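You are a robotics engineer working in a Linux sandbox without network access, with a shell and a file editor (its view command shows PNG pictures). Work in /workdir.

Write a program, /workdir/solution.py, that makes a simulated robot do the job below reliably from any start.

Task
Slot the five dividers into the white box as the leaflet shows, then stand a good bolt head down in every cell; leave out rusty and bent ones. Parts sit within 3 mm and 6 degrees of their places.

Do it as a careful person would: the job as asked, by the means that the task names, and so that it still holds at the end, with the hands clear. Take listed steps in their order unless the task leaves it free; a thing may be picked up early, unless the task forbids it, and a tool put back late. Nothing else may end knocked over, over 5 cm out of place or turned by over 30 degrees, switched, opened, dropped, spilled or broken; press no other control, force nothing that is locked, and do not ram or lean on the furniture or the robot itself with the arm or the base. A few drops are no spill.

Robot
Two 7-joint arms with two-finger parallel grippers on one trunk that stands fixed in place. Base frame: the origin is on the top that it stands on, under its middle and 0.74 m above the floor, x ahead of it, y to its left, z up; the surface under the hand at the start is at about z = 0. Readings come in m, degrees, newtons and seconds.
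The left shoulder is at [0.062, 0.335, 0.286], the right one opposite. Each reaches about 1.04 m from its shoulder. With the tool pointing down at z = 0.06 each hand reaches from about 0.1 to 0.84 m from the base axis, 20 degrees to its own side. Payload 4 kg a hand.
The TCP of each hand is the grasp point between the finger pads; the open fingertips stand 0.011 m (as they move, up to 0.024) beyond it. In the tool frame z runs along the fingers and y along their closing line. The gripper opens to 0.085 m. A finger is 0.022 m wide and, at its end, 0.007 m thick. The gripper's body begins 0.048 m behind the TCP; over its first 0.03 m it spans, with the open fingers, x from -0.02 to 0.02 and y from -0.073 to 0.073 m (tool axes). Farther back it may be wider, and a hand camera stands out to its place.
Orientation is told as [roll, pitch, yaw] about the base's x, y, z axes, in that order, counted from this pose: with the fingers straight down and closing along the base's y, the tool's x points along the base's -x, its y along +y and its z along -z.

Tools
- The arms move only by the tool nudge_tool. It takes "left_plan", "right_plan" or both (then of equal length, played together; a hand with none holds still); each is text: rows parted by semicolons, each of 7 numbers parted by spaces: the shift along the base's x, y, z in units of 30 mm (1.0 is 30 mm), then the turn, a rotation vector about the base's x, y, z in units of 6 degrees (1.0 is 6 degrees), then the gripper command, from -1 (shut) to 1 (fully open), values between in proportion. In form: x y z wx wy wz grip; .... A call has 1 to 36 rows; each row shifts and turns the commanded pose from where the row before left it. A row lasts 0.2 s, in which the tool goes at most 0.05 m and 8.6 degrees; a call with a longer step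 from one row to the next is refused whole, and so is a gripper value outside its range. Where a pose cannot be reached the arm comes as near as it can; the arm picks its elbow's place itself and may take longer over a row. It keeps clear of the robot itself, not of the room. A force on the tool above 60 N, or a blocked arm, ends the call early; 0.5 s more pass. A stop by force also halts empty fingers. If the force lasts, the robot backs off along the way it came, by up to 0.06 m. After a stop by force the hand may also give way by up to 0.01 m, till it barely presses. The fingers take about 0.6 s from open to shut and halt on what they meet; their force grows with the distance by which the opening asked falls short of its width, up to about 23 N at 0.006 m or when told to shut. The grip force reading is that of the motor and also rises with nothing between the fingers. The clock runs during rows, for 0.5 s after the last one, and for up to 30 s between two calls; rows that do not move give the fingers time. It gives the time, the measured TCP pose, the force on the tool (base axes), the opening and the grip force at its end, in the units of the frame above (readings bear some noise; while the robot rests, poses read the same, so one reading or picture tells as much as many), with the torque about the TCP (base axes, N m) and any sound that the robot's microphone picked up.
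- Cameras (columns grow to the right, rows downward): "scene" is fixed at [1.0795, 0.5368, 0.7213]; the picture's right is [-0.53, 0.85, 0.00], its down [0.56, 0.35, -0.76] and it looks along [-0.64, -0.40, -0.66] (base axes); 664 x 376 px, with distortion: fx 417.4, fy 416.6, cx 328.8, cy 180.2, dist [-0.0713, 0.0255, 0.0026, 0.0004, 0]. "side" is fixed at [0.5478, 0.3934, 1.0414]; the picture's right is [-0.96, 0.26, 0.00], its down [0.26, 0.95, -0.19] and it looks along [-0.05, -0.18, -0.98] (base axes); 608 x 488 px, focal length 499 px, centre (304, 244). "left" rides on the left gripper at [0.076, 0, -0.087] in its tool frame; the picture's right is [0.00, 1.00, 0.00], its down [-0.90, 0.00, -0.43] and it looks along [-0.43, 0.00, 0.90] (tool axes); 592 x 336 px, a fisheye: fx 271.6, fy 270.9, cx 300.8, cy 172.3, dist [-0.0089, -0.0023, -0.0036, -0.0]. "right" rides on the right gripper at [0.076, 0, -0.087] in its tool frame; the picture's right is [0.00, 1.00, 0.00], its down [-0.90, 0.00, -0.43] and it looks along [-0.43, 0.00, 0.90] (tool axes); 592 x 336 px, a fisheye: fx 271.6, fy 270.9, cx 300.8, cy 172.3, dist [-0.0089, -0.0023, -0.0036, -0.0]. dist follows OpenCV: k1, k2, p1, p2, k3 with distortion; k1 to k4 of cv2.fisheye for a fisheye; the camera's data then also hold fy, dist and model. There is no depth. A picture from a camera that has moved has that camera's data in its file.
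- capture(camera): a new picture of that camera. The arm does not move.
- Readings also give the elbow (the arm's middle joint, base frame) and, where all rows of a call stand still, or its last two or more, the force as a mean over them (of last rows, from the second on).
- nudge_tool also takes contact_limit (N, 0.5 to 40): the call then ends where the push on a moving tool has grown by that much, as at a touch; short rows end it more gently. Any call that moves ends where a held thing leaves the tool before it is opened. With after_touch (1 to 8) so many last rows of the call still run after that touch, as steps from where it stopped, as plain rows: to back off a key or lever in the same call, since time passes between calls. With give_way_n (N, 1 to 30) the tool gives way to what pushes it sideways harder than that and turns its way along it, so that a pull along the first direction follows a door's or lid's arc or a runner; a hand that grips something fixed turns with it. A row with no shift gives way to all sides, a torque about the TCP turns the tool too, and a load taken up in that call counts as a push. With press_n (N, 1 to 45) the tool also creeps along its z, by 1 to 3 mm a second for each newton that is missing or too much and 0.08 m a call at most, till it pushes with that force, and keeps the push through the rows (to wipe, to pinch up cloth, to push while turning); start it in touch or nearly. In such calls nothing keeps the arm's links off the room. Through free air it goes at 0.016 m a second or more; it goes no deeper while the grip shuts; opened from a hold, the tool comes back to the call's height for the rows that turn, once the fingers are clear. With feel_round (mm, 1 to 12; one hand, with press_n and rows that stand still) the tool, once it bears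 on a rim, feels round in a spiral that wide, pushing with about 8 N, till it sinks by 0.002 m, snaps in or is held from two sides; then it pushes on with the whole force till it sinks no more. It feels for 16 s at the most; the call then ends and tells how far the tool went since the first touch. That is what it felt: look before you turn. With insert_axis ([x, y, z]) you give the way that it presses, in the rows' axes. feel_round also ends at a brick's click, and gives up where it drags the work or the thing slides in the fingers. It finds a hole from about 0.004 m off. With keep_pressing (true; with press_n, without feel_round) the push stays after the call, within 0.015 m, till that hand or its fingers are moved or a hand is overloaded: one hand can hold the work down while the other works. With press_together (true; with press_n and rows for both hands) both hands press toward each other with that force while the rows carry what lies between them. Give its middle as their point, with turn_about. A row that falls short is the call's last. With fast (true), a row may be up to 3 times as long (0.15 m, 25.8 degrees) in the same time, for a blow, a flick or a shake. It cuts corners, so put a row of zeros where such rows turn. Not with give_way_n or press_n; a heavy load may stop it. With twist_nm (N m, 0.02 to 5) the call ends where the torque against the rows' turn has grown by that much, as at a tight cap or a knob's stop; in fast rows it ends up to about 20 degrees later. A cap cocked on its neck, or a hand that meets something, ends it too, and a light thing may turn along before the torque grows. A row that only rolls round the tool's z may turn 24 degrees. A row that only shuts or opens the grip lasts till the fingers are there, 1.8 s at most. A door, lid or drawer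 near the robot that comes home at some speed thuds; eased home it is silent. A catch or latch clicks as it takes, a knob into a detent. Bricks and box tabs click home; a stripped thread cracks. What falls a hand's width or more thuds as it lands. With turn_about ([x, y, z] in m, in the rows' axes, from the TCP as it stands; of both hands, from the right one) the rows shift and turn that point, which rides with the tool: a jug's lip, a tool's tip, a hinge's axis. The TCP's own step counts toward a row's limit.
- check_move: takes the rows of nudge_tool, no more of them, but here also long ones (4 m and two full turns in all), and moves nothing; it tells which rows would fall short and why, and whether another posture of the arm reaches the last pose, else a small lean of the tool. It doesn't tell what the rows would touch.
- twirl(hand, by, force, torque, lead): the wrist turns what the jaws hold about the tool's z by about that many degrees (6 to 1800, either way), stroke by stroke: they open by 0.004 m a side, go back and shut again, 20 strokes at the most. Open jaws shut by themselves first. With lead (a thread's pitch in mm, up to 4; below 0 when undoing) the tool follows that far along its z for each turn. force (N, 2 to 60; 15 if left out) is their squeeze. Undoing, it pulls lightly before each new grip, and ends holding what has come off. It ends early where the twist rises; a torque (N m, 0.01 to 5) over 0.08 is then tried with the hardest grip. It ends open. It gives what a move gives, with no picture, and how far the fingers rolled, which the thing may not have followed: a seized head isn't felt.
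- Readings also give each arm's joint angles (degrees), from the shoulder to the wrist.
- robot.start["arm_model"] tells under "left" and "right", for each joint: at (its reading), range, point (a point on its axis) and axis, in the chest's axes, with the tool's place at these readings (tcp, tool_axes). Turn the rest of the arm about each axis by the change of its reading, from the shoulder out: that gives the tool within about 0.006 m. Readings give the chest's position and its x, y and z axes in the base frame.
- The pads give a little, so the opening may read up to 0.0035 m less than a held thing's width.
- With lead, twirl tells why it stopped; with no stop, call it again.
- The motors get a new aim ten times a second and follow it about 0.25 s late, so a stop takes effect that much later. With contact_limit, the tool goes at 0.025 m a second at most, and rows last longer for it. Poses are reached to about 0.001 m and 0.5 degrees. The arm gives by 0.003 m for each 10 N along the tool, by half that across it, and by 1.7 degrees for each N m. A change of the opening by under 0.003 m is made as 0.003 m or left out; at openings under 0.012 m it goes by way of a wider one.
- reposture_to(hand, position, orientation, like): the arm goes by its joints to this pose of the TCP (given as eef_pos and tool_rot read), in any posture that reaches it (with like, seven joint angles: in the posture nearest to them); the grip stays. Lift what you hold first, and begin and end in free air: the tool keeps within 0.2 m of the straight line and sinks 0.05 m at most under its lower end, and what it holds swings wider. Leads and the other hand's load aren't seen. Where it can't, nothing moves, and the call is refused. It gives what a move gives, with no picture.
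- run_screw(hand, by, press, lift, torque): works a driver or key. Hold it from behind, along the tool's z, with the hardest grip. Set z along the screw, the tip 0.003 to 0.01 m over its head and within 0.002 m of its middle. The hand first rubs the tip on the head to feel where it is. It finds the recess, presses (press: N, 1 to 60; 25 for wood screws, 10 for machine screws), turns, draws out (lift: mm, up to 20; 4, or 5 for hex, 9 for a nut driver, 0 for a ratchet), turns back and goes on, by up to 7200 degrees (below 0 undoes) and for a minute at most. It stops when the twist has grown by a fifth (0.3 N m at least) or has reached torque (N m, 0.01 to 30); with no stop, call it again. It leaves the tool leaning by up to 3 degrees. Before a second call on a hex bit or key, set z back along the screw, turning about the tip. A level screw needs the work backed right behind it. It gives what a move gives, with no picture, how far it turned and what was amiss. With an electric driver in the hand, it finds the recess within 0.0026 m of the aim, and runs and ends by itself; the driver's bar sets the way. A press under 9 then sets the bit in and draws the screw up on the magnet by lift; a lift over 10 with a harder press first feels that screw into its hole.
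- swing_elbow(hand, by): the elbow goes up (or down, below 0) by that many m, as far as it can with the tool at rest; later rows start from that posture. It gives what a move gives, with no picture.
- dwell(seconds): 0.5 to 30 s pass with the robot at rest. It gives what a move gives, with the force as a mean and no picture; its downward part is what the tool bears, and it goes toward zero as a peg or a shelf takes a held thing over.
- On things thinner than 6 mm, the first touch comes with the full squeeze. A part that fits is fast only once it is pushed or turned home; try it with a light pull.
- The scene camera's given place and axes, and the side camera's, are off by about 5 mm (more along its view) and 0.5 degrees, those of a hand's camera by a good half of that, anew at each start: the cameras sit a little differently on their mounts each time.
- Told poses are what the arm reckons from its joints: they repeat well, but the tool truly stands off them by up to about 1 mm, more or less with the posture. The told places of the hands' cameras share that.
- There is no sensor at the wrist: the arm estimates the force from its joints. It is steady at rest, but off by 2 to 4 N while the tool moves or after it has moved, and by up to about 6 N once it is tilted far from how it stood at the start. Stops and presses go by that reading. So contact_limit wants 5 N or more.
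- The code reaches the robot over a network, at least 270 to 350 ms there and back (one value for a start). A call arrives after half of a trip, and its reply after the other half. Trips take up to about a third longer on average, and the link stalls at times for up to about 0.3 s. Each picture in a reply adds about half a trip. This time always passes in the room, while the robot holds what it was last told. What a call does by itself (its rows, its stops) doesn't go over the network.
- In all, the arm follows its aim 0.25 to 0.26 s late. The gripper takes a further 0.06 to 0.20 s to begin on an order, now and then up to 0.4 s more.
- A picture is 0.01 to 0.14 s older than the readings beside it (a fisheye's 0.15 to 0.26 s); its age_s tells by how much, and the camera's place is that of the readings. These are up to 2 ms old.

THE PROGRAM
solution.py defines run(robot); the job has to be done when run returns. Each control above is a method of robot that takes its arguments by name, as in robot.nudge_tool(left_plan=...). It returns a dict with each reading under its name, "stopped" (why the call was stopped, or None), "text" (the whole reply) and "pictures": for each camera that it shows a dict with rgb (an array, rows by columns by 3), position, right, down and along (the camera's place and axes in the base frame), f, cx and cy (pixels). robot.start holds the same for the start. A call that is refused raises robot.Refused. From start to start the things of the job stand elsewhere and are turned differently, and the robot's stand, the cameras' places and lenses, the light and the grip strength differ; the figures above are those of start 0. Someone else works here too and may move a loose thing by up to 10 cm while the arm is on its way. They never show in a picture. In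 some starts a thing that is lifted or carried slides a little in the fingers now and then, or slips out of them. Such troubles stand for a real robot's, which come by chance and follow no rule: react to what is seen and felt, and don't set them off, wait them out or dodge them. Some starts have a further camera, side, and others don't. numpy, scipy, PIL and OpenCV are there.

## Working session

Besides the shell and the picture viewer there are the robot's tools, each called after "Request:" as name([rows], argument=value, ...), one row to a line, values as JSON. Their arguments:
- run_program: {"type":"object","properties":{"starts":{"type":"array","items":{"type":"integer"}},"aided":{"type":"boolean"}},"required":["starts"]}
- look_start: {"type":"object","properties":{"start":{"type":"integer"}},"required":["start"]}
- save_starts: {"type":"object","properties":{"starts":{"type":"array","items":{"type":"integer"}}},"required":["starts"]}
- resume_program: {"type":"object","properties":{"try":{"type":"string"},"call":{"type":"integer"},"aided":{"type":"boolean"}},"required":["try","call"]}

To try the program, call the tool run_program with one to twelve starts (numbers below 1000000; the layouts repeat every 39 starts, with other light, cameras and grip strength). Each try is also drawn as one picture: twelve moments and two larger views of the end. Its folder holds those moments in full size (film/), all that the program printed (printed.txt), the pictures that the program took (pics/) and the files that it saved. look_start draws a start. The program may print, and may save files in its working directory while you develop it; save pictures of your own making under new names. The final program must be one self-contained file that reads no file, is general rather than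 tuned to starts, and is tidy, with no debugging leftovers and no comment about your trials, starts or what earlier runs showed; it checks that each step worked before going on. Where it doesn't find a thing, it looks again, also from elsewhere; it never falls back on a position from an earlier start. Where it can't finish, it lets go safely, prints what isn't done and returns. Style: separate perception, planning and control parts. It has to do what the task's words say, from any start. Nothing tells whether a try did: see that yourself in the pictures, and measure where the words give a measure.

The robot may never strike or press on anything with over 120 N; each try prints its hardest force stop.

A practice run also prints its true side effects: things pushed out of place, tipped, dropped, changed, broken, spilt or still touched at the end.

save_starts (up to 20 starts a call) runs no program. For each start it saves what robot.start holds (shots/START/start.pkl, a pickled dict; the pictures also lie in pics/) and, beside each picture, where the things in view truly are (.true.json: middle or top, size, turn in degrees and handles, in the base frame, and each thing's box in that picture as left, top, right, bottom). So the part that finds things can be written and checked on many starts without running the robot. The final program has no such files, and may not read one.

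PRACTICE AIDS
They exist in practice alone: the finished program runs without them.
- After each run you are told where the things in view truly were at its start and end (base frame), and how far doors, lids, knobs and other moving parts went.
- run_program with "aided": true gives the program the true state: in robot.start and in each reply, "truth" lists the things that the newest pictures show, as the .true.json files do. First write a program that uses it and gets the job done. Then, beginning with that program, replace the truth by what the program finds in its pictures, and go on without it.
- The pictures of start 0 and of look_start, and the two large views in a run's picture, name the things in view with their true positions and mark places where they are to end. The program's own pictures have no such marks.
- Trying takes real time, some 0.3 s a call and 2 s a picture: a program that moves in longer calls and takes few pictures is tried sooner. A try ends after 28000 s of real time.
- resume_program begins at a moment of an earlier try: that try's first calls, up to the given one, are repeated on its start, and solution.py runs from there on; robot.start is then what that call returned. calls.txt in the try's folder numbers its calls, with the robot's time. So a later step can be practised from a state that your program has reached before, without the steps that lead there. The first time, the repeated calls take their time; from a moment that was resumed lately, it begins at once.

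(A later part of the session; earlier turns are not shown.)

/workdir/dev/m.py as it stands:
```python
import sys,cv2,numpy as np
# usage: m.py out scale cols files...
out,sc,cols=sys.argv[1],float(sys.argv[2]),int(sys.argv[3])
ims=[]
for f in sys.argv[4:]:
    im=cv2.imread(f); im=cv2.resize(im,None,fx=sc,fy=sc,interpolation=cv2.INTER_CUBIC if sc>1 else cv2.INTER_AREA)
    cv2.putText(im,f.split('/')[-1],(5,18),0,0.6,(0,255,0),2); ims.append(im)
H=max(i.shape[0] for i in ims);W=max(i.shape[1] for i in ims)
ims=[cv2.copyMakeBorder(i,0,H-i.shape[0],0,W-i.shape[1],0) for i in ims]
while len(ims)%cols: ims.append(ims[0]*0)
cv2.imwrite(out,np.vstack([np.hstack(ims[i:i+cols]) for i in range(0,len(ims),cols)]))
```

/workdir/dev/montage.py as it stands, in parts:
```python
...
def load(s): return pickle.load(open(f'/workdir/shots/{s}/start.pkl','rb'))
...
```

View /workdir/view/a.png

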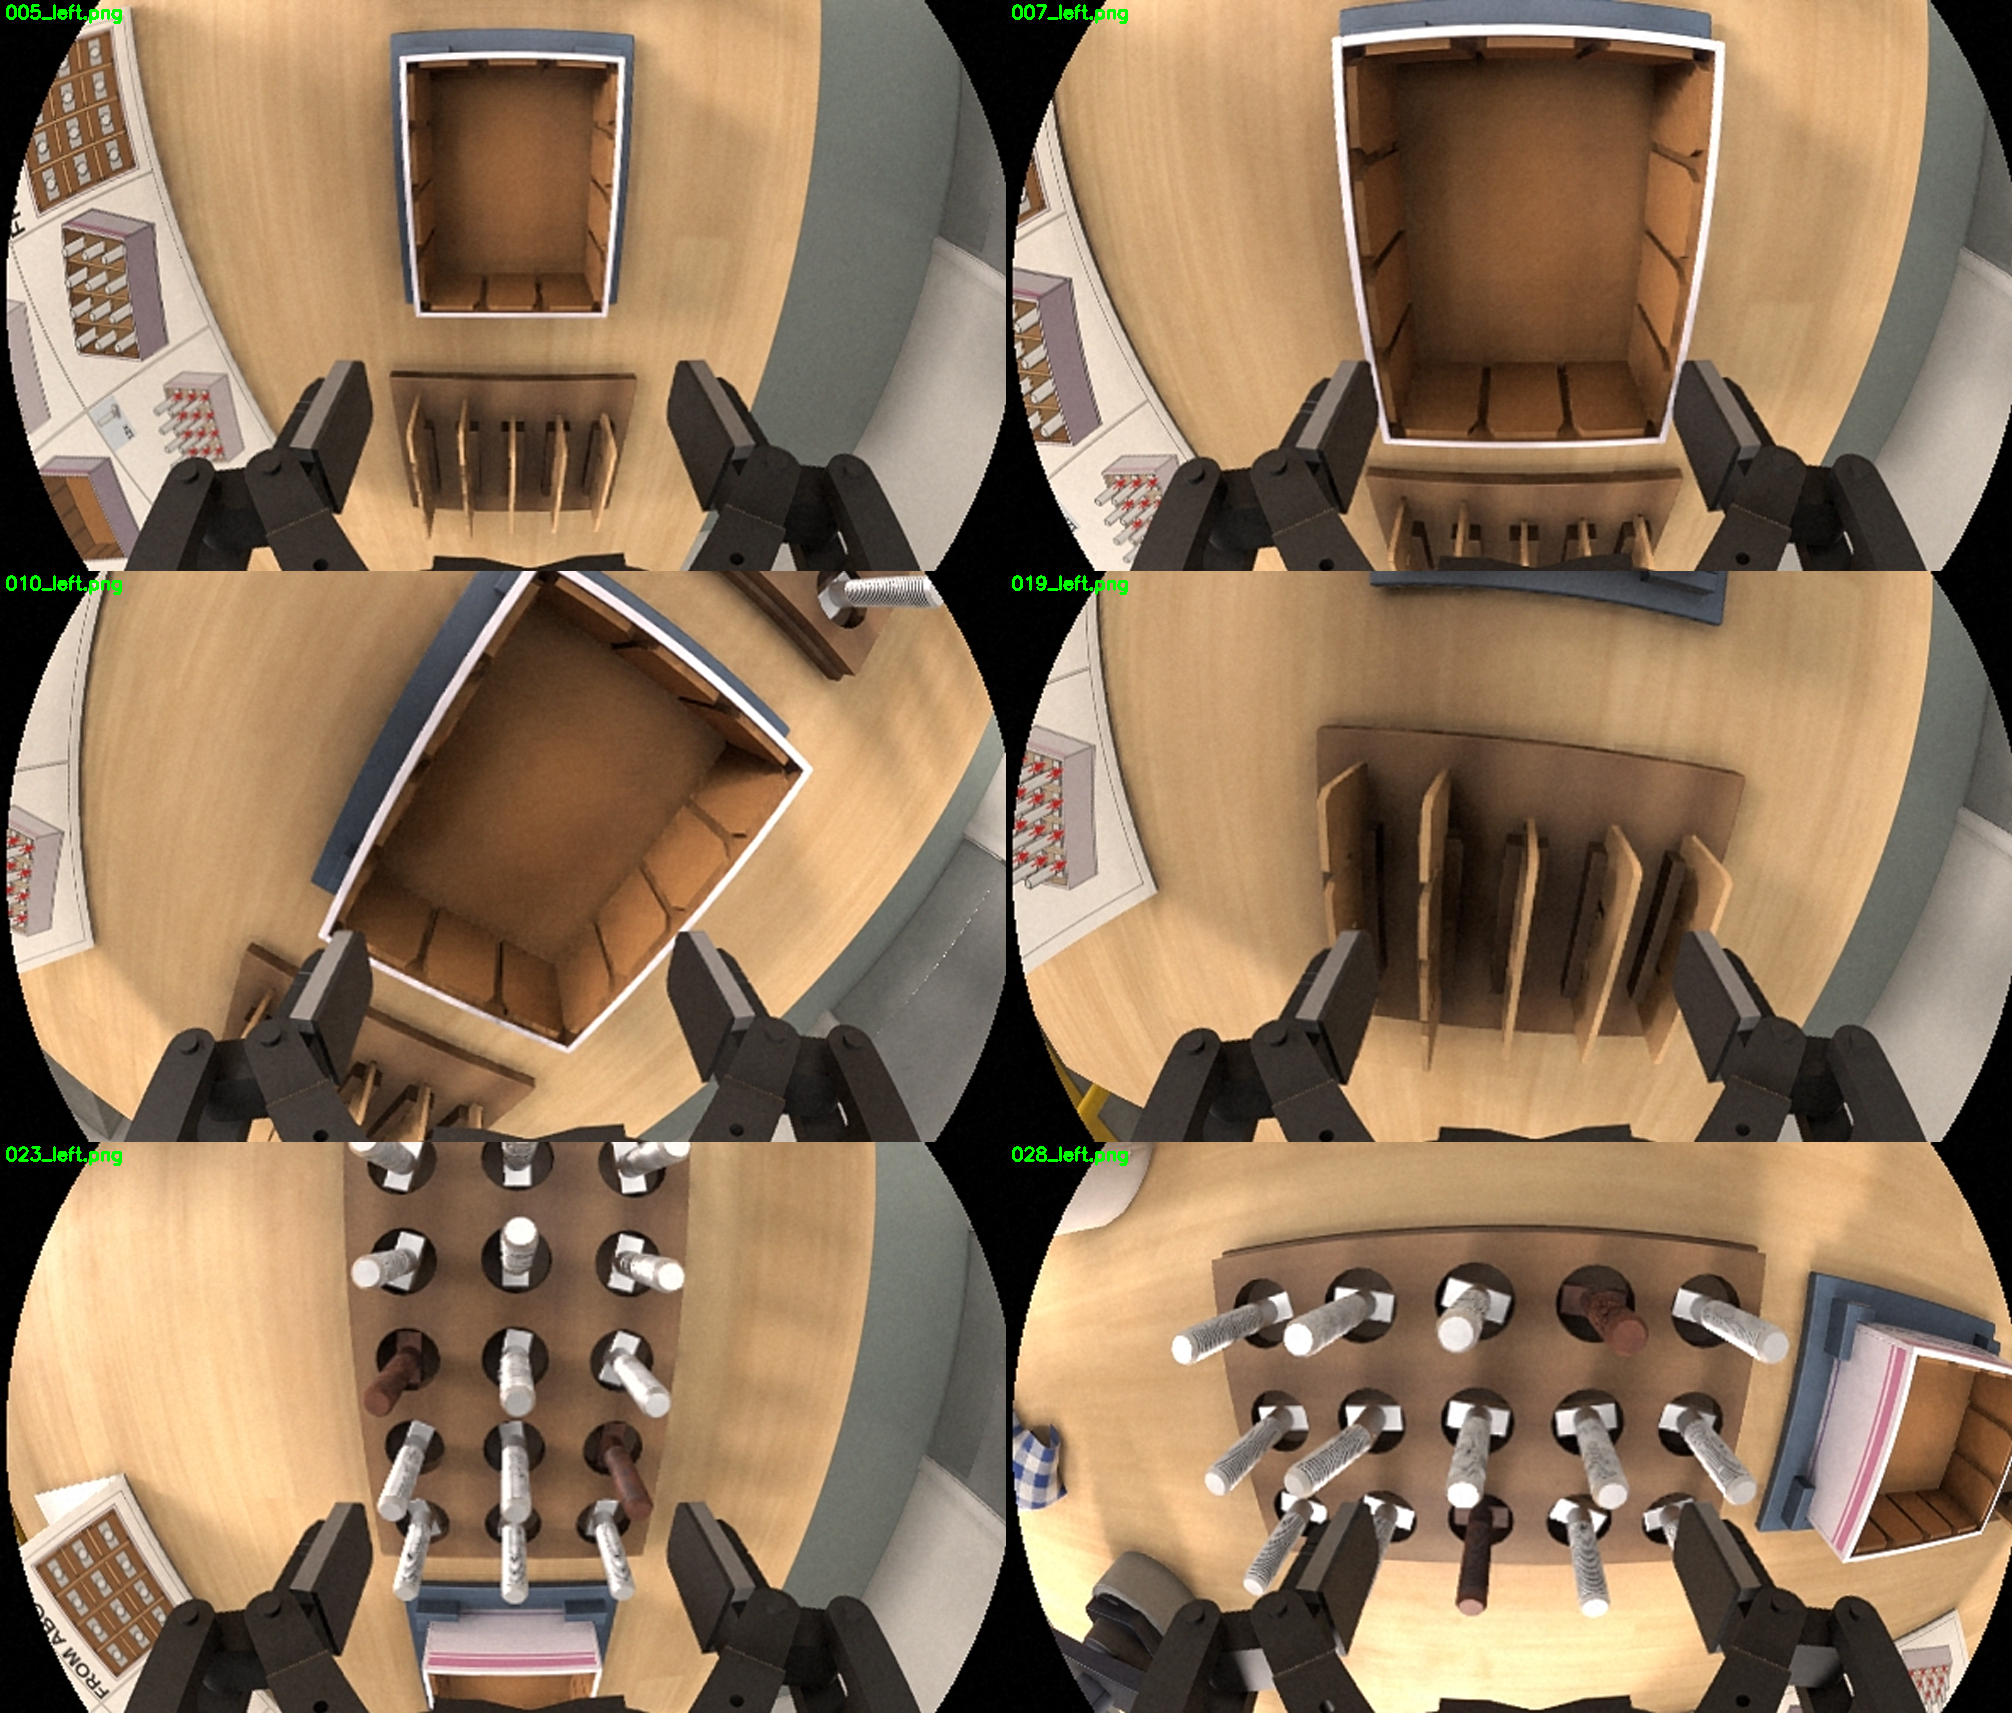

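```bash
cd /workdir; cat > dev/cam.py <<'EOF'
import numpy as np, json, cv2, pickle
from scipy.spatial.transform import Rotation as Rot
def loadpic(path):
    d=json.load(open(path.replace('.png','.json')))
    d['rgb']=cv2.imread(path)[:,:,::-1].copy()
    return d
class Cam:
    def __init__(s,p,corr=None):
        s.p=p; s.rgb=p['rgb']; s.C=np.array(p['position'],float)
        R=np.array([p['right'],p['down'],p['along']],float).T
        U,_,V=np.linalg.svd(R); s.R=U@V
        if corr is not None:
            s.C=s.C+s.R@corr[:3]; s.R=s.R@Rot.from_rotvec(corr[3:]).as_matrix()
        s.f=np.array([p['f'],p.get('fy',p['f'])]); s.c=np.array([p['cx'],p['cy']])
        s.model=p.get('model'); s.k=np.array(p.get('dist',[0]*5),float)
    def proj(s,X):
        q=(np.asarray(X,float)-s.C)@s.R
        x,y,z=q[...,0],q[...,1],q[...,2]
        if s.model=='fisheye':
            r=np.hypot(x,y)+1e-12; t=np.arctan2(r,z); t2=t*t; k=s.k
            g=t*(1+t2*(k[0]+t2*(k[1]+t2*(k[2]+t2*k[3]))))/r
            u,v=x*g,y*g
        else:
            x=x/z;y=y/z;r2=x*x+y*y;k=s.k
            g=1+r2*(k[0]+r2*(k[1]+r2*k[4]))
            u=x*g+2*k[2]*x*y+k[3]*(r2+2*x*x); v=y*g+k[2]*(r2+2*y*y)+2*k[3]*x*y
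        return np.stack([u,v],-1)*s.f+s.c
    def ray(s,uv):
        m=(np.asarray(uv,float)-s.c)/s.f
        if s.model=='fisheye':
            rd=np.linalg.norm(m,axis=-1,keepdims=True)+1e-12;t=rd.copy();k=s.k
            for _ in range(10):
                t2=t*t;t=rd/(1+t2*(k[0]+t2*(k[1]+t2*(k[2]+t2*k[3]))))
            q=np.concatenate([m/rd*np.sin(t),np.cos(t)],-1)
        else:
            K=np.array([[s.f[0],0,s.c[0]],[0,s.f[1],s.c[1]],[0,0,1]])
            m=cv2.undistortPoints(np.asarray(uv,float).reshape(-1,1,2),K,s.k).reshape(m.shape)
            q=np.concatenate([m,np.ones_like(m[...,:1])],-1)
        return q@s.R.T
    def onz(s,uv,z):
        d=s.ray(uv); return s.C+d*((z-s.C[2])/d[...,2:3])
    def plane(s,o,a,b,na,nb,res,interp=cv2.INTER_CUBIC):
        i,j=np.meshgrid((np.arange(na)-(na-1)/2)*res,(np.arange(nb)-(nb-1)/2)*res)
        X=np.array(o)+i[...,None]*np.array(a)+j[...,None]*np.array(b)
        uv=s.proj(X).astype(np.float32)
        return cv2.remap(s.rgb,uv[...,0],uv[...,1],interp)
def grid(im,res,step=0.01):
    im=im.copy();h,w=im.shape[:2]
    for k in range(-40,41):
        u=int(round((w-1)/2+k*step/res));v=int(round((h-1)/2+k*step/res))
        if 0<=u<w:
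            cv2.line(im,(u,0),(u,10),(0,255,0));cv2.putText(im,str(int(round(k*step*1000))),(u-10,22),0,0.35,(0,255,0))
        if 0<=v<h:
            cv2.line(im,(0,v),(10,v),(0,255,0));cv2.putText(im,str(int(round(-k*step*1000))),(12,v+4),0,0.35,(0,255,0))
        for l in range(-40,41):
            v=int(round((h-1)/2+l*step/res))
            if 0<=u<w and 0<=v<h: cv2.circle(im,(u,v),1,(0,255,255),-1)
    return im
def save(name,ims,cols=None):
    if not isinstance(ims,list): ims=[ims]
    cols=cols or len(ims)
    ims=[np.dstack([i]*3) if i.ndim==2 else i for i in ims]
    H=max(i.shape[0] for i in ims);W=max(i.shape[1] for i in ims)
    ims=[cv2.copyMakeBorder(np.ascontiguousarray(i),0,H-i.shape[0],0,W-i.shape[1],0) for i in ims]
    while len(ims)%cols: ims.append(ims[0]*0)
    cv2.imwrite('/workdir/view/'+name,np.vstack([np.hstack(ims[i:i+cols]) for i in range(0,len(ims),cols)])[:,:,::-1])
EOF
cat > dev/t1.py <<'EOF'
from cam import *
ims=[]
for n in ['005','007','010','028']:
    c=Cam(loadpic(f'/workdir/runs/003_start0/pics/{n}_left.png'))
    ims.append(grid(c.plane([0.53,0.17,0.06],[1,0,0],[0,-1,0],800,600,0.00025),0.00025))
save('a.png',ims,2)
EOF
cd dev; python3 t1.py
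```

```text
(no output)
```

View /workdir/view/a.png

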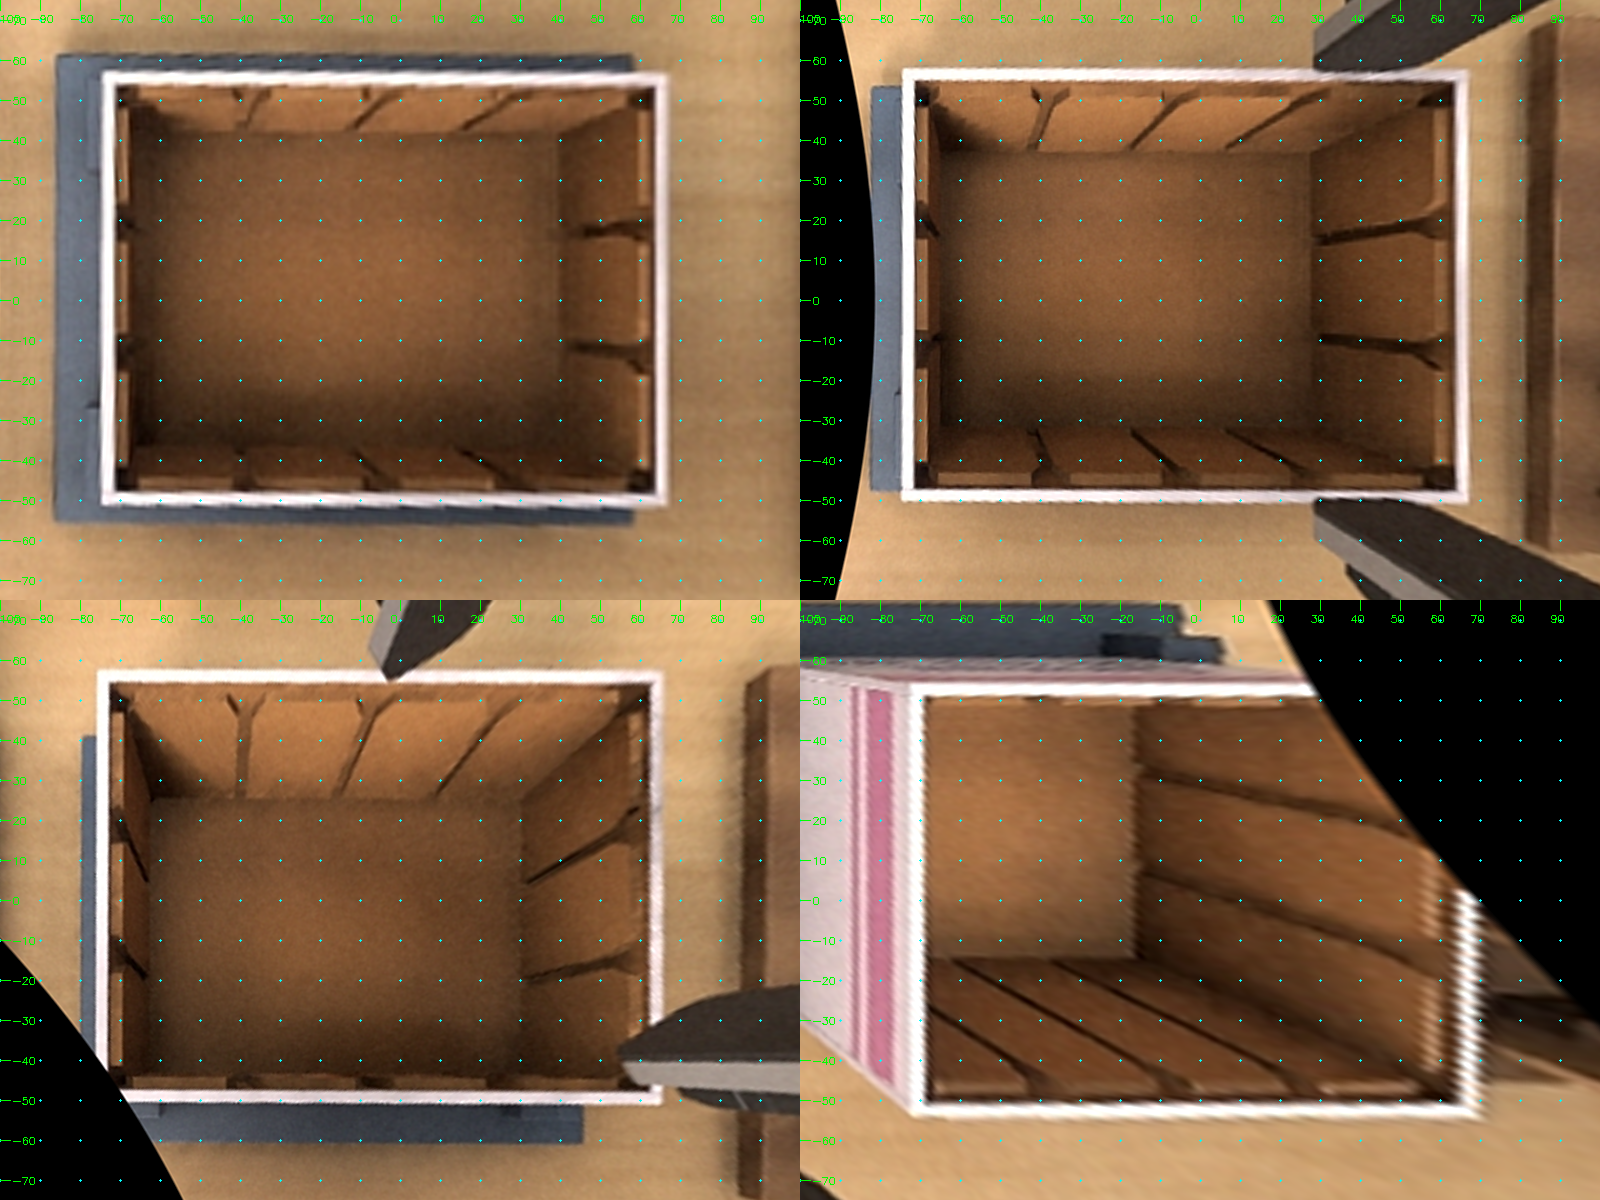

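```bash
cd /workdir; cat > solution.py <<'EOF'
import numpy as np, pickle, time
from scipy.spatial.transform import Rotation as Rot
def pose(r,h):
    return np.array(r[h+'_eef_pos']), Rot.from_euler('xyz',r[h+'_tool_rot'],degrees=True).as_matrix()
def run(robot):
    r=robot.start
    cmd={h:pose(r,h) for h in ('left','right')}
    log=[]
    def go(h,p,rpy,g=1,hold=0,quiet=False):
        nonlocal r
        p0,Ra=cmd[h]
        Rb=Rot.from_euler('xyz',rpy,degrees=True).as_matrix()
        w=Rot.from_matrix(Rb@Ra.T).as_rotvec(degrees=True)
        d=np.array(p)-p0
        n=int(max(1,np.ceil(np.linalg.norm(d)/0.04),np.ceil(np.linalg.norm(w)/8)))
        row=' '.join('%.4f'%v for v in [*(d/n/0.03),*(w/n/6),g])
        r=robot.nudge_tool(**{h+'_plan':';'.join([row]*n+['0 0 0 0 0 0 %f'%g]*hold)})
        cmd[h]=(np.array(p),Rb)
        q,Rq=pose(r,h)
        print(p,rpy,'err',((q-p)*1000).round(1),Rot.from_matrix(Rq@Rb.T).as_rotvec(degrees=True).round(1),r['clock'],r['stopped'],r[h+'_joint angles'], r[h+'_wrist_force'],r[h+'_grip_width'])
    def cap(c):
        q=robot.capture(camera=c); log.append(({k:v for k,v in r.items()},q['pictures'][c]))
    go('right',[0.35,-0.3,0.4],[0,0,0])
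    go('left',[0.55,0.17,0.2],[0,0,-30])
    go('left',[0.55,0.17,0.2],[0,0,-30])
    go('left',[0.55,0.17,0.2],[0,0,-30],hold=5)
    cap('left')
    for dy in (0.0005,0.001,0.0015,0.002,0.0015,0.001,0.0):
        go('left',[0.55,0.17+dy,0.2],[0,0,-30])
    for yaw in (0,-45,-90,-135,-180,-225,-270):
        c,s=np.cos(np.radians(yaw)),np.sin(np.radians(yaw))
        go('left',[round(0.526+0.03*c,4),round(0.173+0.03*s,4),0.12],[0,0,yaw],hold=2); cap('left')
    for yaw in (-180,-90):
        c,s=np.cos(np.radians(yaw)),np.sin(np.radians(yaw))
        go('left',[round(0.526+0.0*c,4),round(0.173+0.0*s,4),0.22],[0,0,yaw],hold=2); cap('left')
    go('left',[0.74,0.24,0.12],[0,-12,-90],hold=2); 
    print(r['text'])
    go('left',[0.72,0.26,0.085],[0,0,-90],hold=2); cap('left')
    go('left',[0.72,0.26,0.085],[0,-25,-90],hold=2); cap('left')
    go('left',[0.72,0.17,0.09],[0,0,-90],hold=2); cap('left')
    go('left',[0.70,0.08,0.10],[0,0,-90],hold=2); cap('left')
    go('left',[0.70,0.08,0.10],[0,0,-180],hold=2); cap('left')
    go('left',[0.70,0.08,0.10],[0,0,-270],hold=2); cap('left')
    go('left',[0.72,0.09,0.09],[0,-25,-270],hold=2); cap('left')
    go('left',[0.72,0.14,0.09],[0,-25,-270],hold=2); cap('left')
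    go('left',[0.6,0.14,0.15],[0,0,-180],hold=2)
    for g in (0.5,0,-0.5,-0.7,-0.8,-1,1):
        go('left',[0.6,0.14,0.15],[0,0,-180],g=g,hold=4); cap('left')
    go('left',[0.28,0.17,0.15],[0,0,-180],hold=2); cap('left')
    go('left',[0.28,0.17,0.15],[0,0,-90],hold=2); cap('left')
    go('left',[0.28,0.17,0.15],[0,0,0],hold=2); cap('left')
    pickle.dump(log,open('log.pkl','wb'))
EOF
```

```text
(no output)
```

Request:
run_program(starts=[0])

```text
start 0: the program ran to its end; ended at 108 s after 68 calls; force stops 0; side effects: none; picture: runs/004_start0/film.png
truly, at the start (base frame, m): short divider middle [0.758, 0.243, 0.036], turned 179.0 degrees; short divider middle [0.758, 0.207, 0.036], turned 179.0 degrees; short divider middle [0.757, 0.171, 0.036], turned 179.0 degrees; long divider middle [0.757, 0.135, 0.036], turned 179.0 degrees; long divider middle [0.756, 0.099, 0.036], turned 179.0 degrees; bright long bolt middle [0.372, 0.22, 0.046], turned 169.0 degrees; bright long bolt middle [0.28, 0.22, 0.046], turned 162.0 degrees; bright long bolt middle [0.234, 0.22, 0.046], turned 170.0 degrees; bright long bolt middle [0.188, 0.22, 0.046], turned -168.0 degrees; bright long bolt middle [0.372, 0.17, 0.046], turned 167.0 degrees; bright long bolt middle [0.326, 0.17, 0.046], turned -170.0 degrees; bright long bolt middle [0.28, 0.17, 0.046], turned 169.0 degrees; bright long bolt middle [0.188, 0.17, 0.046], turned -179.0 degrees; bright long bolt middle [0.372, 0.12, 0.046], turned -161.0 degrees; bright long bolt middle [0.326, 0.12, 0.046], turned 155.0 degrees; bright long bolt middle [0.234, 0.12, 0.046], turned 161.0 degrees
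truly, at the end (base frame, m): short divider middle [0.758, 0.243, 0.036], turned 179.0 degrees; short divider middle [0.758, 0.207, 0.036], turned 179.0 degrees; short divider middle [0.757, 0.171, 0.036], turned 179.0 degrees; long divider middle [0.757, 0.135, 0.036], turned 179.0 degrees; long divider middle [0.756, 0.099, 0.036], turned 179.0 degrees; bright long bolt middle [0.372, 0.22, 0.046], turned 169.0 degrees; bright long bolt middle [0.28, 0.22, 0.046], turned 162.0 degrees; bright long bolt middle [0.234, 0.22, 0.046], turned 170.0 degrees; bright long bolt middle [0.188, 0.22, 0.046], turned -168.0 degrees; bright long bolt middle [0.372, 0.17, 0.046], turned 167.0 degrees; bright long bolt middle [0.326, 0.17, 0.046], turned -170.0 degrees; bright long bolt middle [0.28, 0.17, 0.046], turned 169.0 degrees; bright long bolt middle [0.188, 0.17, 0.046], turned -179.0 degrees; bright long bolt middle [0.372, 0.12, 0.046], turned -161.0 degrees; bright long bolt middle [0.326, 0.12, 0.046], turned 155.0 degrees; bright long bolt middle [0.234, 0.12, 0.046], turned 161.0 degrees

[0.72, 0.17, 0.09] [0, 0, -90] err [-0.3  0.6 -0.1] [ 0.3 -0.1  0.1] 57.3 None [19.2, 63.1, 18.1, 42.1, -16.2, 76.5, -97.0] [-1.3, 1.7, -0.8] 0.0852
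[0.7, 0.08, 0.1] [0, 0, -90] err [ 0.1  0.6 -0.1] [ 0.1 -0.1  0.1] 59.8 None [26.3, 64.3, 18.2, 37.5, -16.5, 79.8, -105.3] [-0.1, -0.1, 0.4] 0.0852
[0.7, 0.08, 0.1] [0, 0, -180] err [-0.4  0.7  0.2] [ 0.1 -0.2  0.3] 64.0 None [22.2, 63.7, 3.1, 37.7, -2.6, 78.5, -20.6] [-0.4, 0.7, -0.5] 0.0852
[0.7, 0.08, 0.1] [0, 0, -270] err [-0.1  0.9 -0.5] [ 0.  -0.1  0.2] 68.2 None [17.9, 64.6, -12.0, 37.1, 11.1, 78.9, 64.6] [-0.5, 0.8, 0.8] 0.0852
[0.72, 0.09, 0.09] [0, -25, -270] err [-8.4 -2.3  3.1] [-9.3 -0.3  0.1] 70.5 None [26.5, 80.7, -3.7, 2.6, 18.2, 103.2, 65.8] [-0.5, 0.1, 0.5] 0.0852
[0.72, 0.14, 0.09] [0, -25, -270] err [-8.4 -2.   3.3] [-9.3 -0.3  0.1] 73.0 None [21.9, 69.9, -4.6, 27.6, 18.8, 89.0, 64.7] [-0.3, 0.3, 0.1] 0.0852
[0.6, 0.14, 0.15] [0, 0, -180] err [-8.8 -2.1  3.6] [ 0.3 -9.   0.1] 77.2 None [26.6, 36.7, 8.1, 84.8, -1.7, 50.4, -19.6] [0.5, 0.7, -0.5] 0.0852
[0.6, 0.14, 0.15] [0, 0, -180] err [-8.7 -2.   3.5] [ 0.3 -9.   0.1] 79.3 None [26.6, 36.8, 8.1, 84.8, -1.7, 50.4, -19.5] [0.5, 0.7, -0.5] 0.0644
[0.6, 0.14, 0.15] [0, 0, -180] err [-8.7 -2.   3.5] [ 0.3 -9.   0.1] 82.1 None [26.6, 36.8, 8.1, 84.8, -1.7, 50.4, -19.5] [0.5, 0.7, -0.5] 0.0424
[0.6, 0.14, 0.15] [0, 0, -180] err [-8.8 -2.   3.5] [ 0.3 -9.   0.1] 84.7 None [26.6, 36.8, 8.1, 84.8, -1.7, 50.4, -19.5] [0.5, 0.7, -0.5] 0.0212
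[0.6, 0.14, 0.15] [0, 0, -180] err [-8.8 -2.   3.5] [ 0.3 -9.   0.1] 87.3 None [26.6, 36.8, 8.1, 84.8, -1.7, 50.4, -19.5] [0.4, 0.7, -0.5] 0.0124
[0.6, 0.14, 0.15] [0, 0, -180] err [-8.8 -2.   3.5] [ 0.3 -9.   0.1] 89.8 None [26.6, 36.8, 8.1, 84.8, -1.7, 50.4, -19.5] [0.4, 0.7, -0.5] 0.0084
[0.6, 0.14, 0.15] [0, 0, -180] err [-8.8 -2.   3.5] [ 0.3 -9.   0.1] 92.4 None [26.6, 36.8, 8.1, 84.8, -1.7, 50.4, -19.5] [0.5, 0.6, -0.5] 0.0
[0.6, 0.14, 0.15] [0, 0, -180] err [-8.8 -2.   3.5] [ 0.3 -9.   0.1] 95.4 None [26.6, 36.8, 8.1, 84.8, -1.7, 50.4, -19.5] [0.5, 0.6, -0.5] 0.0852
[0.28, 0.17, 0.15] [0, 0, -180] err [-9.  -2.   3.1] [ 0.4 -9.   0.1] 99.0 None [51.9, 4.7, 7.5, 136.9, 11.1, 32.7, -53.7] [-0.7, -0.2, -0.5] 0.0852
[0.28, 0.17, 0.15] [0, 0, -90] err [-9.  -2.7  3.1] [9.  0.1 0.1] 103.2 None [59.8, 12.7, 18.0, 126.8, 3.7, 47.2, -134.9] [-0.7, -0.3, -0.7] 0.0852
[0.28, 0.17, 0.15] [0, 0, 0] err [-9.2 -2.9  3.4] [-0.2  9.   0. ] 107.6 None [85.4, 24.3, 70.8, 126.7, -30.1, 58.2, -175.3] [0.1, -0.4, -1.5] 0.0852
```

```bash
cd /workdir; d=$(ls -d runs/* | tail -1); ls $d; cat $d/printed.txt
```

```text
calls.txt
film
film.png
log.pkl
pics
printed.txt
solution.py
[0.35, -0.3, 0.4] [0, 0, 0] err [0.4 0.3 0.5] [ 0.   0.  -0.1] 3.1 None [21.4, -3.6, 14.4, 92.7, 0.9, 90.7, 172.9] [-3.2, 0.8, -1.5] 0.0852
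[0.55, 0.17, 0.2] [0, 0, -30] err [0.4 1.4 0.8] [-0.2  0.   0.3] 6.5 None [40.5, 36.4, 39.2, 82.4, -23.7, 69.6, -148.8] [-0.3, 0.1, -0.1] 0.0852
[0.55, 0.17, 0.2] [0, 0, -30] err [-0.7  0.5  0.6] [-0.1  0.   0.3] 8.3 None [40.6, 36.3, 39.2, 82.5, -23.7, 69.5, -148.9] [-0.1, -0.2, -0.4] 0.0852
[0.55, 0.17, 0.2] [0, 0, -30] err [-0.6  0.5  0.7] [-0.2  0.1  0.3] 10.3 None [40.6, 36.3, 39.2, 82.5, -23.7, 69.6, -148.9] [-0.1, -0.3, -0.4] 0.0852
[0.55, 0.1705, 0.2] [0, 0, -30] err [-0.7  0.   0.7] [-0.2  0.1  0.3] 12.0 None [40.6, 36.3, 39.2, 82.5, -23.7, 69.6, -148.9] [0.0, -0.3, -0.4] 0.0852
[0.55, 0.171, 0.2] [0, 0, -30] err [0.4 0.3 0.7] [-0.2  0.   0.3] 13.1 None [40.5, 36.4, 39.2, 82.4, -23.7, 69.6, -148.8] [-0.6, -0.2, -0.5] 0.0852
[0.55, 0.1715, 0.2] [0, 0, -30] err [-0.3  0.7  0.5] [-0.2  0.1  0.3] 14.2 None [40.5, 36.3, 39.2, 82.6, -23.7, 69.5, -148.7] [0.0, 0.1, -0.2] 0.0852
[0.55, 0.17200000000000001, 0.2] [0, 0, -30] err [-0.3  0.1  0.5] [-0.2  0.1  0.3] 15.3 None [40.5, 36.3, 39.2, 82.6, -23.7, 69.5, -148.7] [0.1, 0.1, -0.1] 0.0852
[0.55, 0.1715, 0.2] [0, 0, -30] err [-0.3  0.6  0.5] [-0.2  0.1  0.3] 16.4 None [40.5, 36.3, 39.2, 82.6, -23.7, 69.5, -148.7] [0.0, 0.1, -0.2] 0.0852
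[0.55, 0.171, 0.2] [0, 0, -30] err [-0.3  1.1  0.5] [-0.2  0.1  0.3] 17.5 None [40.5, 36.3, 39.2, 82.6, -23.7, 69.5, -148.7] [0.0, 0.1, -0.2] 0.0852
[0.55, 0.17, 0.2] [0, 0, -30] err [-0.4  0.3  0.6] [-0.1  0.   0.3] 18.5 None [40.6, 36.4, 39.2, 82.4, -23.7, 69.6, -148.9] [-0.1, 0.6, -0.3] 0.0852
[np.float64(0.556), np.float64(0.173), 0.12] [0, 0, 0] err [-0.1  0.4  0.4] [-0.1  0.1  0. ] 20.6 None [43.4, 45.1, 45.8, 87.8, -35.1, 62.4, -169.3] [-0.5, 0.0, 0.6] 0.0852
[np.float64(0.5472), np.float64(0.1518), 0.12] [0, 0, -45] err [-0.6  0.8  0.2] [-0.1  0.2  0.1] 23.6 None [40.2, 41.9, 34.7, 88.0, -26.6, 58.7, -133.4] [0.2, 1.1, -0.2] 0.0852
[np.float64(0.526), np.float64(0.143), 0.12] [0, 0, -90] err [-0.4  1.2  0.7] [-0.   0.1  0.2] 26.6 None [36.0, 38.1, 23.2, 91.3, -17.4, 54.4, -97.2] [0.1, 0.1, 0.3] 0.0852
[np.float64(0.5048), np.float64(0.1518), 0.12] [0, 0, -135] err [0.  0.9 0.4] [0.1 0.  0.2] 29.6 None [29.1, 34.6, 11.4, 95.9, -8.1, 50.4, -59.7] [0.3, 0.6, -0.5] 0.0852
[np.float64(0.496), np.float64(0.173), 0.12] [0, 0, -180] err [-0.2  0.9  0.1] [ 0.1 -0.1 -0.1] 32.7 None [19.0, 32.9, -1.0, 98.9, 0.8, 48.2, -20.2] [-0.3, 1.6, 0.2] 0.0852
[np.float64(0.5048), np.float64(0.1942), 0.12] [0, 0, -225] err [0.2 0.1 0.1] [0.  0.  0.1] 35.7 None [8.1, 34.1, -13.1, 98.1, 9.7, 49.0, 19.5] [0.0, 1.1, -0.2] 0.0852
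[np.float64(0.526), np.float64(0.203), 0.12] [0, 0, -270] err [0.  0.6 0.2] [ 0.  -0.1  0.2] 38.7 None [-0.7, 37.7, -24.9, 94.3, 19.1, 52.2, 58.4] [0.0, 1.8, 0.8] 0.0852
[np.float64(0.526), np.float64(0.173), 0.22] [0, 0, -180] err [-1.   0.3  0.6] [-0.1 -0.2  0.1] 43.0 None [16.2, 28.7, -3.4, 84.8, 1.8, 66.3, -20.1] [-0.2, 0.7, -0.6] 0.0852
[np.float64(0.526), np.float64(0.173), 0.22] [0, 0, -90] err [0.  0.2 0. ] [ 0.2 -0.  -0.1] 47.3 None [30.1, 29.2, 18.2, 85.0, -9.3, 67.3, -100.3] [-0.8, -0.2, 0.1] 0.0852
[0.74, 0.24, 0.12] [0, -12, -90] err [-0.2  0.3 -0.7] [-0.1 -0.1  0. ] 50.5 None [5.5, 62.0, 12.0, 39.6, -23.1, 79.7, -85.5] [-0.8, 0.0, 1.1] 0.0852
clock: 50.5
left_eef_pos: [0.7398, 0.2403, 0.1193]
left_tool_rot: [0.1, -12.1, -90.0]
left_wrist_force: [-0.8, 0.0, 1.1]
left_mean force: [0.15, 0.27, 0.49]
left_moment: [0.02, 0.06, 0.05]
left_grip_width: 0.0852
left_finger_force: 0.0
left_joint angles: [5.5, 62.0, 12.0, 39.6, -23.1, 79.7, -85.5]
left_elbow: [0.4308, 0.2999, 0.482]
right_eef_pos: [0.3503, -0.2997, 0.4005]
right_tool_rot: [0.0, 0.0, -0.1]
right_wrist_force: [-3.4, 0.9, -1.3]
right_mean force: [-3.31, 0.88, -1.4]
right_moment: [-0.01, -0.54, 0.0]
right_grip_width: 0.0852
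right_finger_force: 0.0
right_joint angles: [21.3, -3.6, 14.4, 92.8, 0.9, 90.7, 172.9]
right_elbow: [0.0391, -0.3441, 0.7063]
left joints allow a turn about the tool's z of: [280.0, -90.0]
chest position: [-0.0001, -0.0, 0.2859]
chest axes: [[1.0, 0.0, 0.0], [0.0, 1.0, 0.0], [0.0, 0.0, 1.0]]
[0.72, 0.26, 0.085] [0, 0, -90] err [-0.2  1.2 -0.1] [0.2 0.1 0.1] 52.1 None [12.2, 60.7, 17.9, 48.5, -16.1, 72.7, -88.4] [-0.1, 1.2, 0.3] 0.0852
[0.72, 0.26, 0.085] [0, -25, -90] err [ 0.1  0.9 -0.3] [0.1 0.  0.1] 54.7 None [-3.7, 61.9, 4.6, 50.3, -30.3, 73.2, -73.8] [0.2, 0.4, 0.4] 0.0852
[0.72, 0.17, 0.09] [0, 0, -90] err [-0.3  0.6 -0.1] [ 0.3 -0.1  0.1] 57.3 None [19.2, 63.1, 18.1, 42.1, -16.2, 76.5, -97.0] [-1.3, 1.7, -0.8] 0.0852
[0.7, 0.08, 0.1] [0, 0, -90] err [ 0.1  0.6 -0.1] [ 0.1 -0.1  0.1] 59.8 None [26.3, 64.3, 18.2, 37.5, -16.5, 79.8, -105.3] [-0.1, -0.1, 0.4] 0.0852
[0.7, 0.08, 0.1] [0, 0, -180] err [-0.4  0.7  0.2] [ 0.1 -0.2  0.3] 64.0 None [22.2, 63.7, 3.1, 37.7, -2.6, 78.5, -20.6] [-0.4, 0.7, -0.5] 0.0852
[0.7, 0.08, 0.1] [0, 0, -270] err [-0.1  0.9 -0.5] [ 0.  -0.1  0.2] 68.2 None [17.9, 64.6, -12.0, 37.1, 11.1, 78.9, 64.6] [-0.5, 0.8, 0.8] 0.0852
[0.72, 0.09, 0.09] [0, -25, -270] err [-8.4 -2.3  3.1] [-9.3 -0.3  0.1] 70.5 None [26.5, 80.7, -3.7, 2.6, 18.2, 103.2, 65.8] [-0.5, 0.1, 0.5] 0.0852
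[0.72, 0.14, 0.09] [0, -25, -270] err [-8.4 -2.   3.3] [-9.3 -0.3  0.1] 73.0 None [21.9, 69.9, -4.6, 27.6, 18.8, 89.0, 64.7] [-0.3, 0.3, 0.1] 0.0852
[0.6, 0.14, 0.15] [0, 0, -180] err [-8.8 -2.1  3.6] [ 0.3 -9.   0.1] 77.2 None [26.6, 36.7, 8.1, 84.8, -1.7, 50.4, -19.6] [0.5, 0.7, -0.5] 0.0852
[0.6, 0.14, 0.15] [0, 0, -180] err [-8.7 -2.   3.5] [ 0.3 -9.   0.1] 79.3 None [26.6, 36.8, 8.1, 84.8, -1.7, 50.4, -19.5] [0.5, 0.7, -0.5] 0.0644
[0.6, 0.14, 0.15] [0, 0, -180] err [-8.7 -2.   3.5] [ 0.3 -9.   0.1] 82.1 None [26.6, 36.8, 8.1, 84.8, -1.7, 50.4, -19.5] [0.5, 0.7, -0.5] 0.0424
[0.6, 0.14, 0.15] [0, 0, -180] err [-8.8 -2.   3.5] [ 0.3 -9.   0.1] 84.7 None [26.6, 36.8, 8.1, 84.8, -1.7, 50.4, -19.5] [0.5, 0.7, -0.5] 0.0212
[0.6, 0.14, 0.15] [0, 0, -180] err [-8.8 -2.   3.5] [ 0.3 -9.   0.1] 87.3 None [26.6, 36.8, 8.1, 84.8, -1.7, 50.4, -19.5] [0.4, 0.7, -0.5] 0.0124
[0.6, 0.14, 0.15] [0, 0, -180] err [-8.8 -2.   3.5] [ 0.3 -9.   0.1] 89.8 None [26.6, 36.8, 8.1, 84.8, -1.7, 50.4, -19.5] [0.4, 0.7, -0.5] 0.0084
[0.6, 0.14, 0.15] [0, 0, -180] err [-8.8 -2.   3.5] [ 0.3 -9.   0.1] 92.4 None [26.6, 36.8, 8.1, 84.8, -1.7, 50.4, -19.5] [0.5, 0.6, -0.5] 0.0
[0.6, 0.14, 0.15] [0, 0, -180] err [-8.8 -2.   3.5] [ 0.3 -9.   0.1] 95.4 None [26.6, 36.8, 8.1, 84.8, -1.7, 50.4, -19.5] [0.5, 0.6, -0.5] 0.0852
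[0.28, 0.17, 0.15] [0, 0, -180] err [-9.  -2.   3.1] [ 0.4 -9.   0.1] 99.0 None [51.9, 4.7, 7.5, 136.9, 11.1, 32.7, -53.7] [-0.7, -0.2, -0.5] 0.0852
[0.28, 0.17, 0.15] [0, 0, -90] err [-9.  -2.7  3.1] [9.  0.1 0.1] 103.2 None [59.8, 12.7, 18.0, 126.8, 3.7, 47.2, -134.9] [-0.7, -0.3, -0.7] 0.0852
[0.28, 0.17, 0.15] [0, 0, 0] err [-9.2 -2.9  3.4] [-0.2  9.   0. ] 107.6 None [85.4, 24.3, 70.8, 126.7, -30.1, 58.2, -175.3] [0.1, -0.4, -1.5] 0.0852
```

```bash
cd /workdir/runs/004_start0/pics; ls *left.png | tr '\n' ' '; f=($(ls *left.png)); python3 /workdir/dev/m.py /workdir/view/a.png 1.6 2 ${f[11]} ${f[12]} ${f[13]} ${f[17]} ${f[18]} ${f[22]}
```

```text
000_left.png 006_left.png 017_left.png 020_left.png 022_left.png 025_left.png 027_left.png 030_left.png 032_left.png 035_left.png 037_left.png 041_left.png 043_left.png 046_left.png 048_left.png 051_left.png 053_left.png 056_left.png 058_left.png 062_left.png 064_left.png 067_left.png 069_left.png 072_left.png 074_left.png 077_left.png 080_left.png 082_left.png 085_left.png 
```

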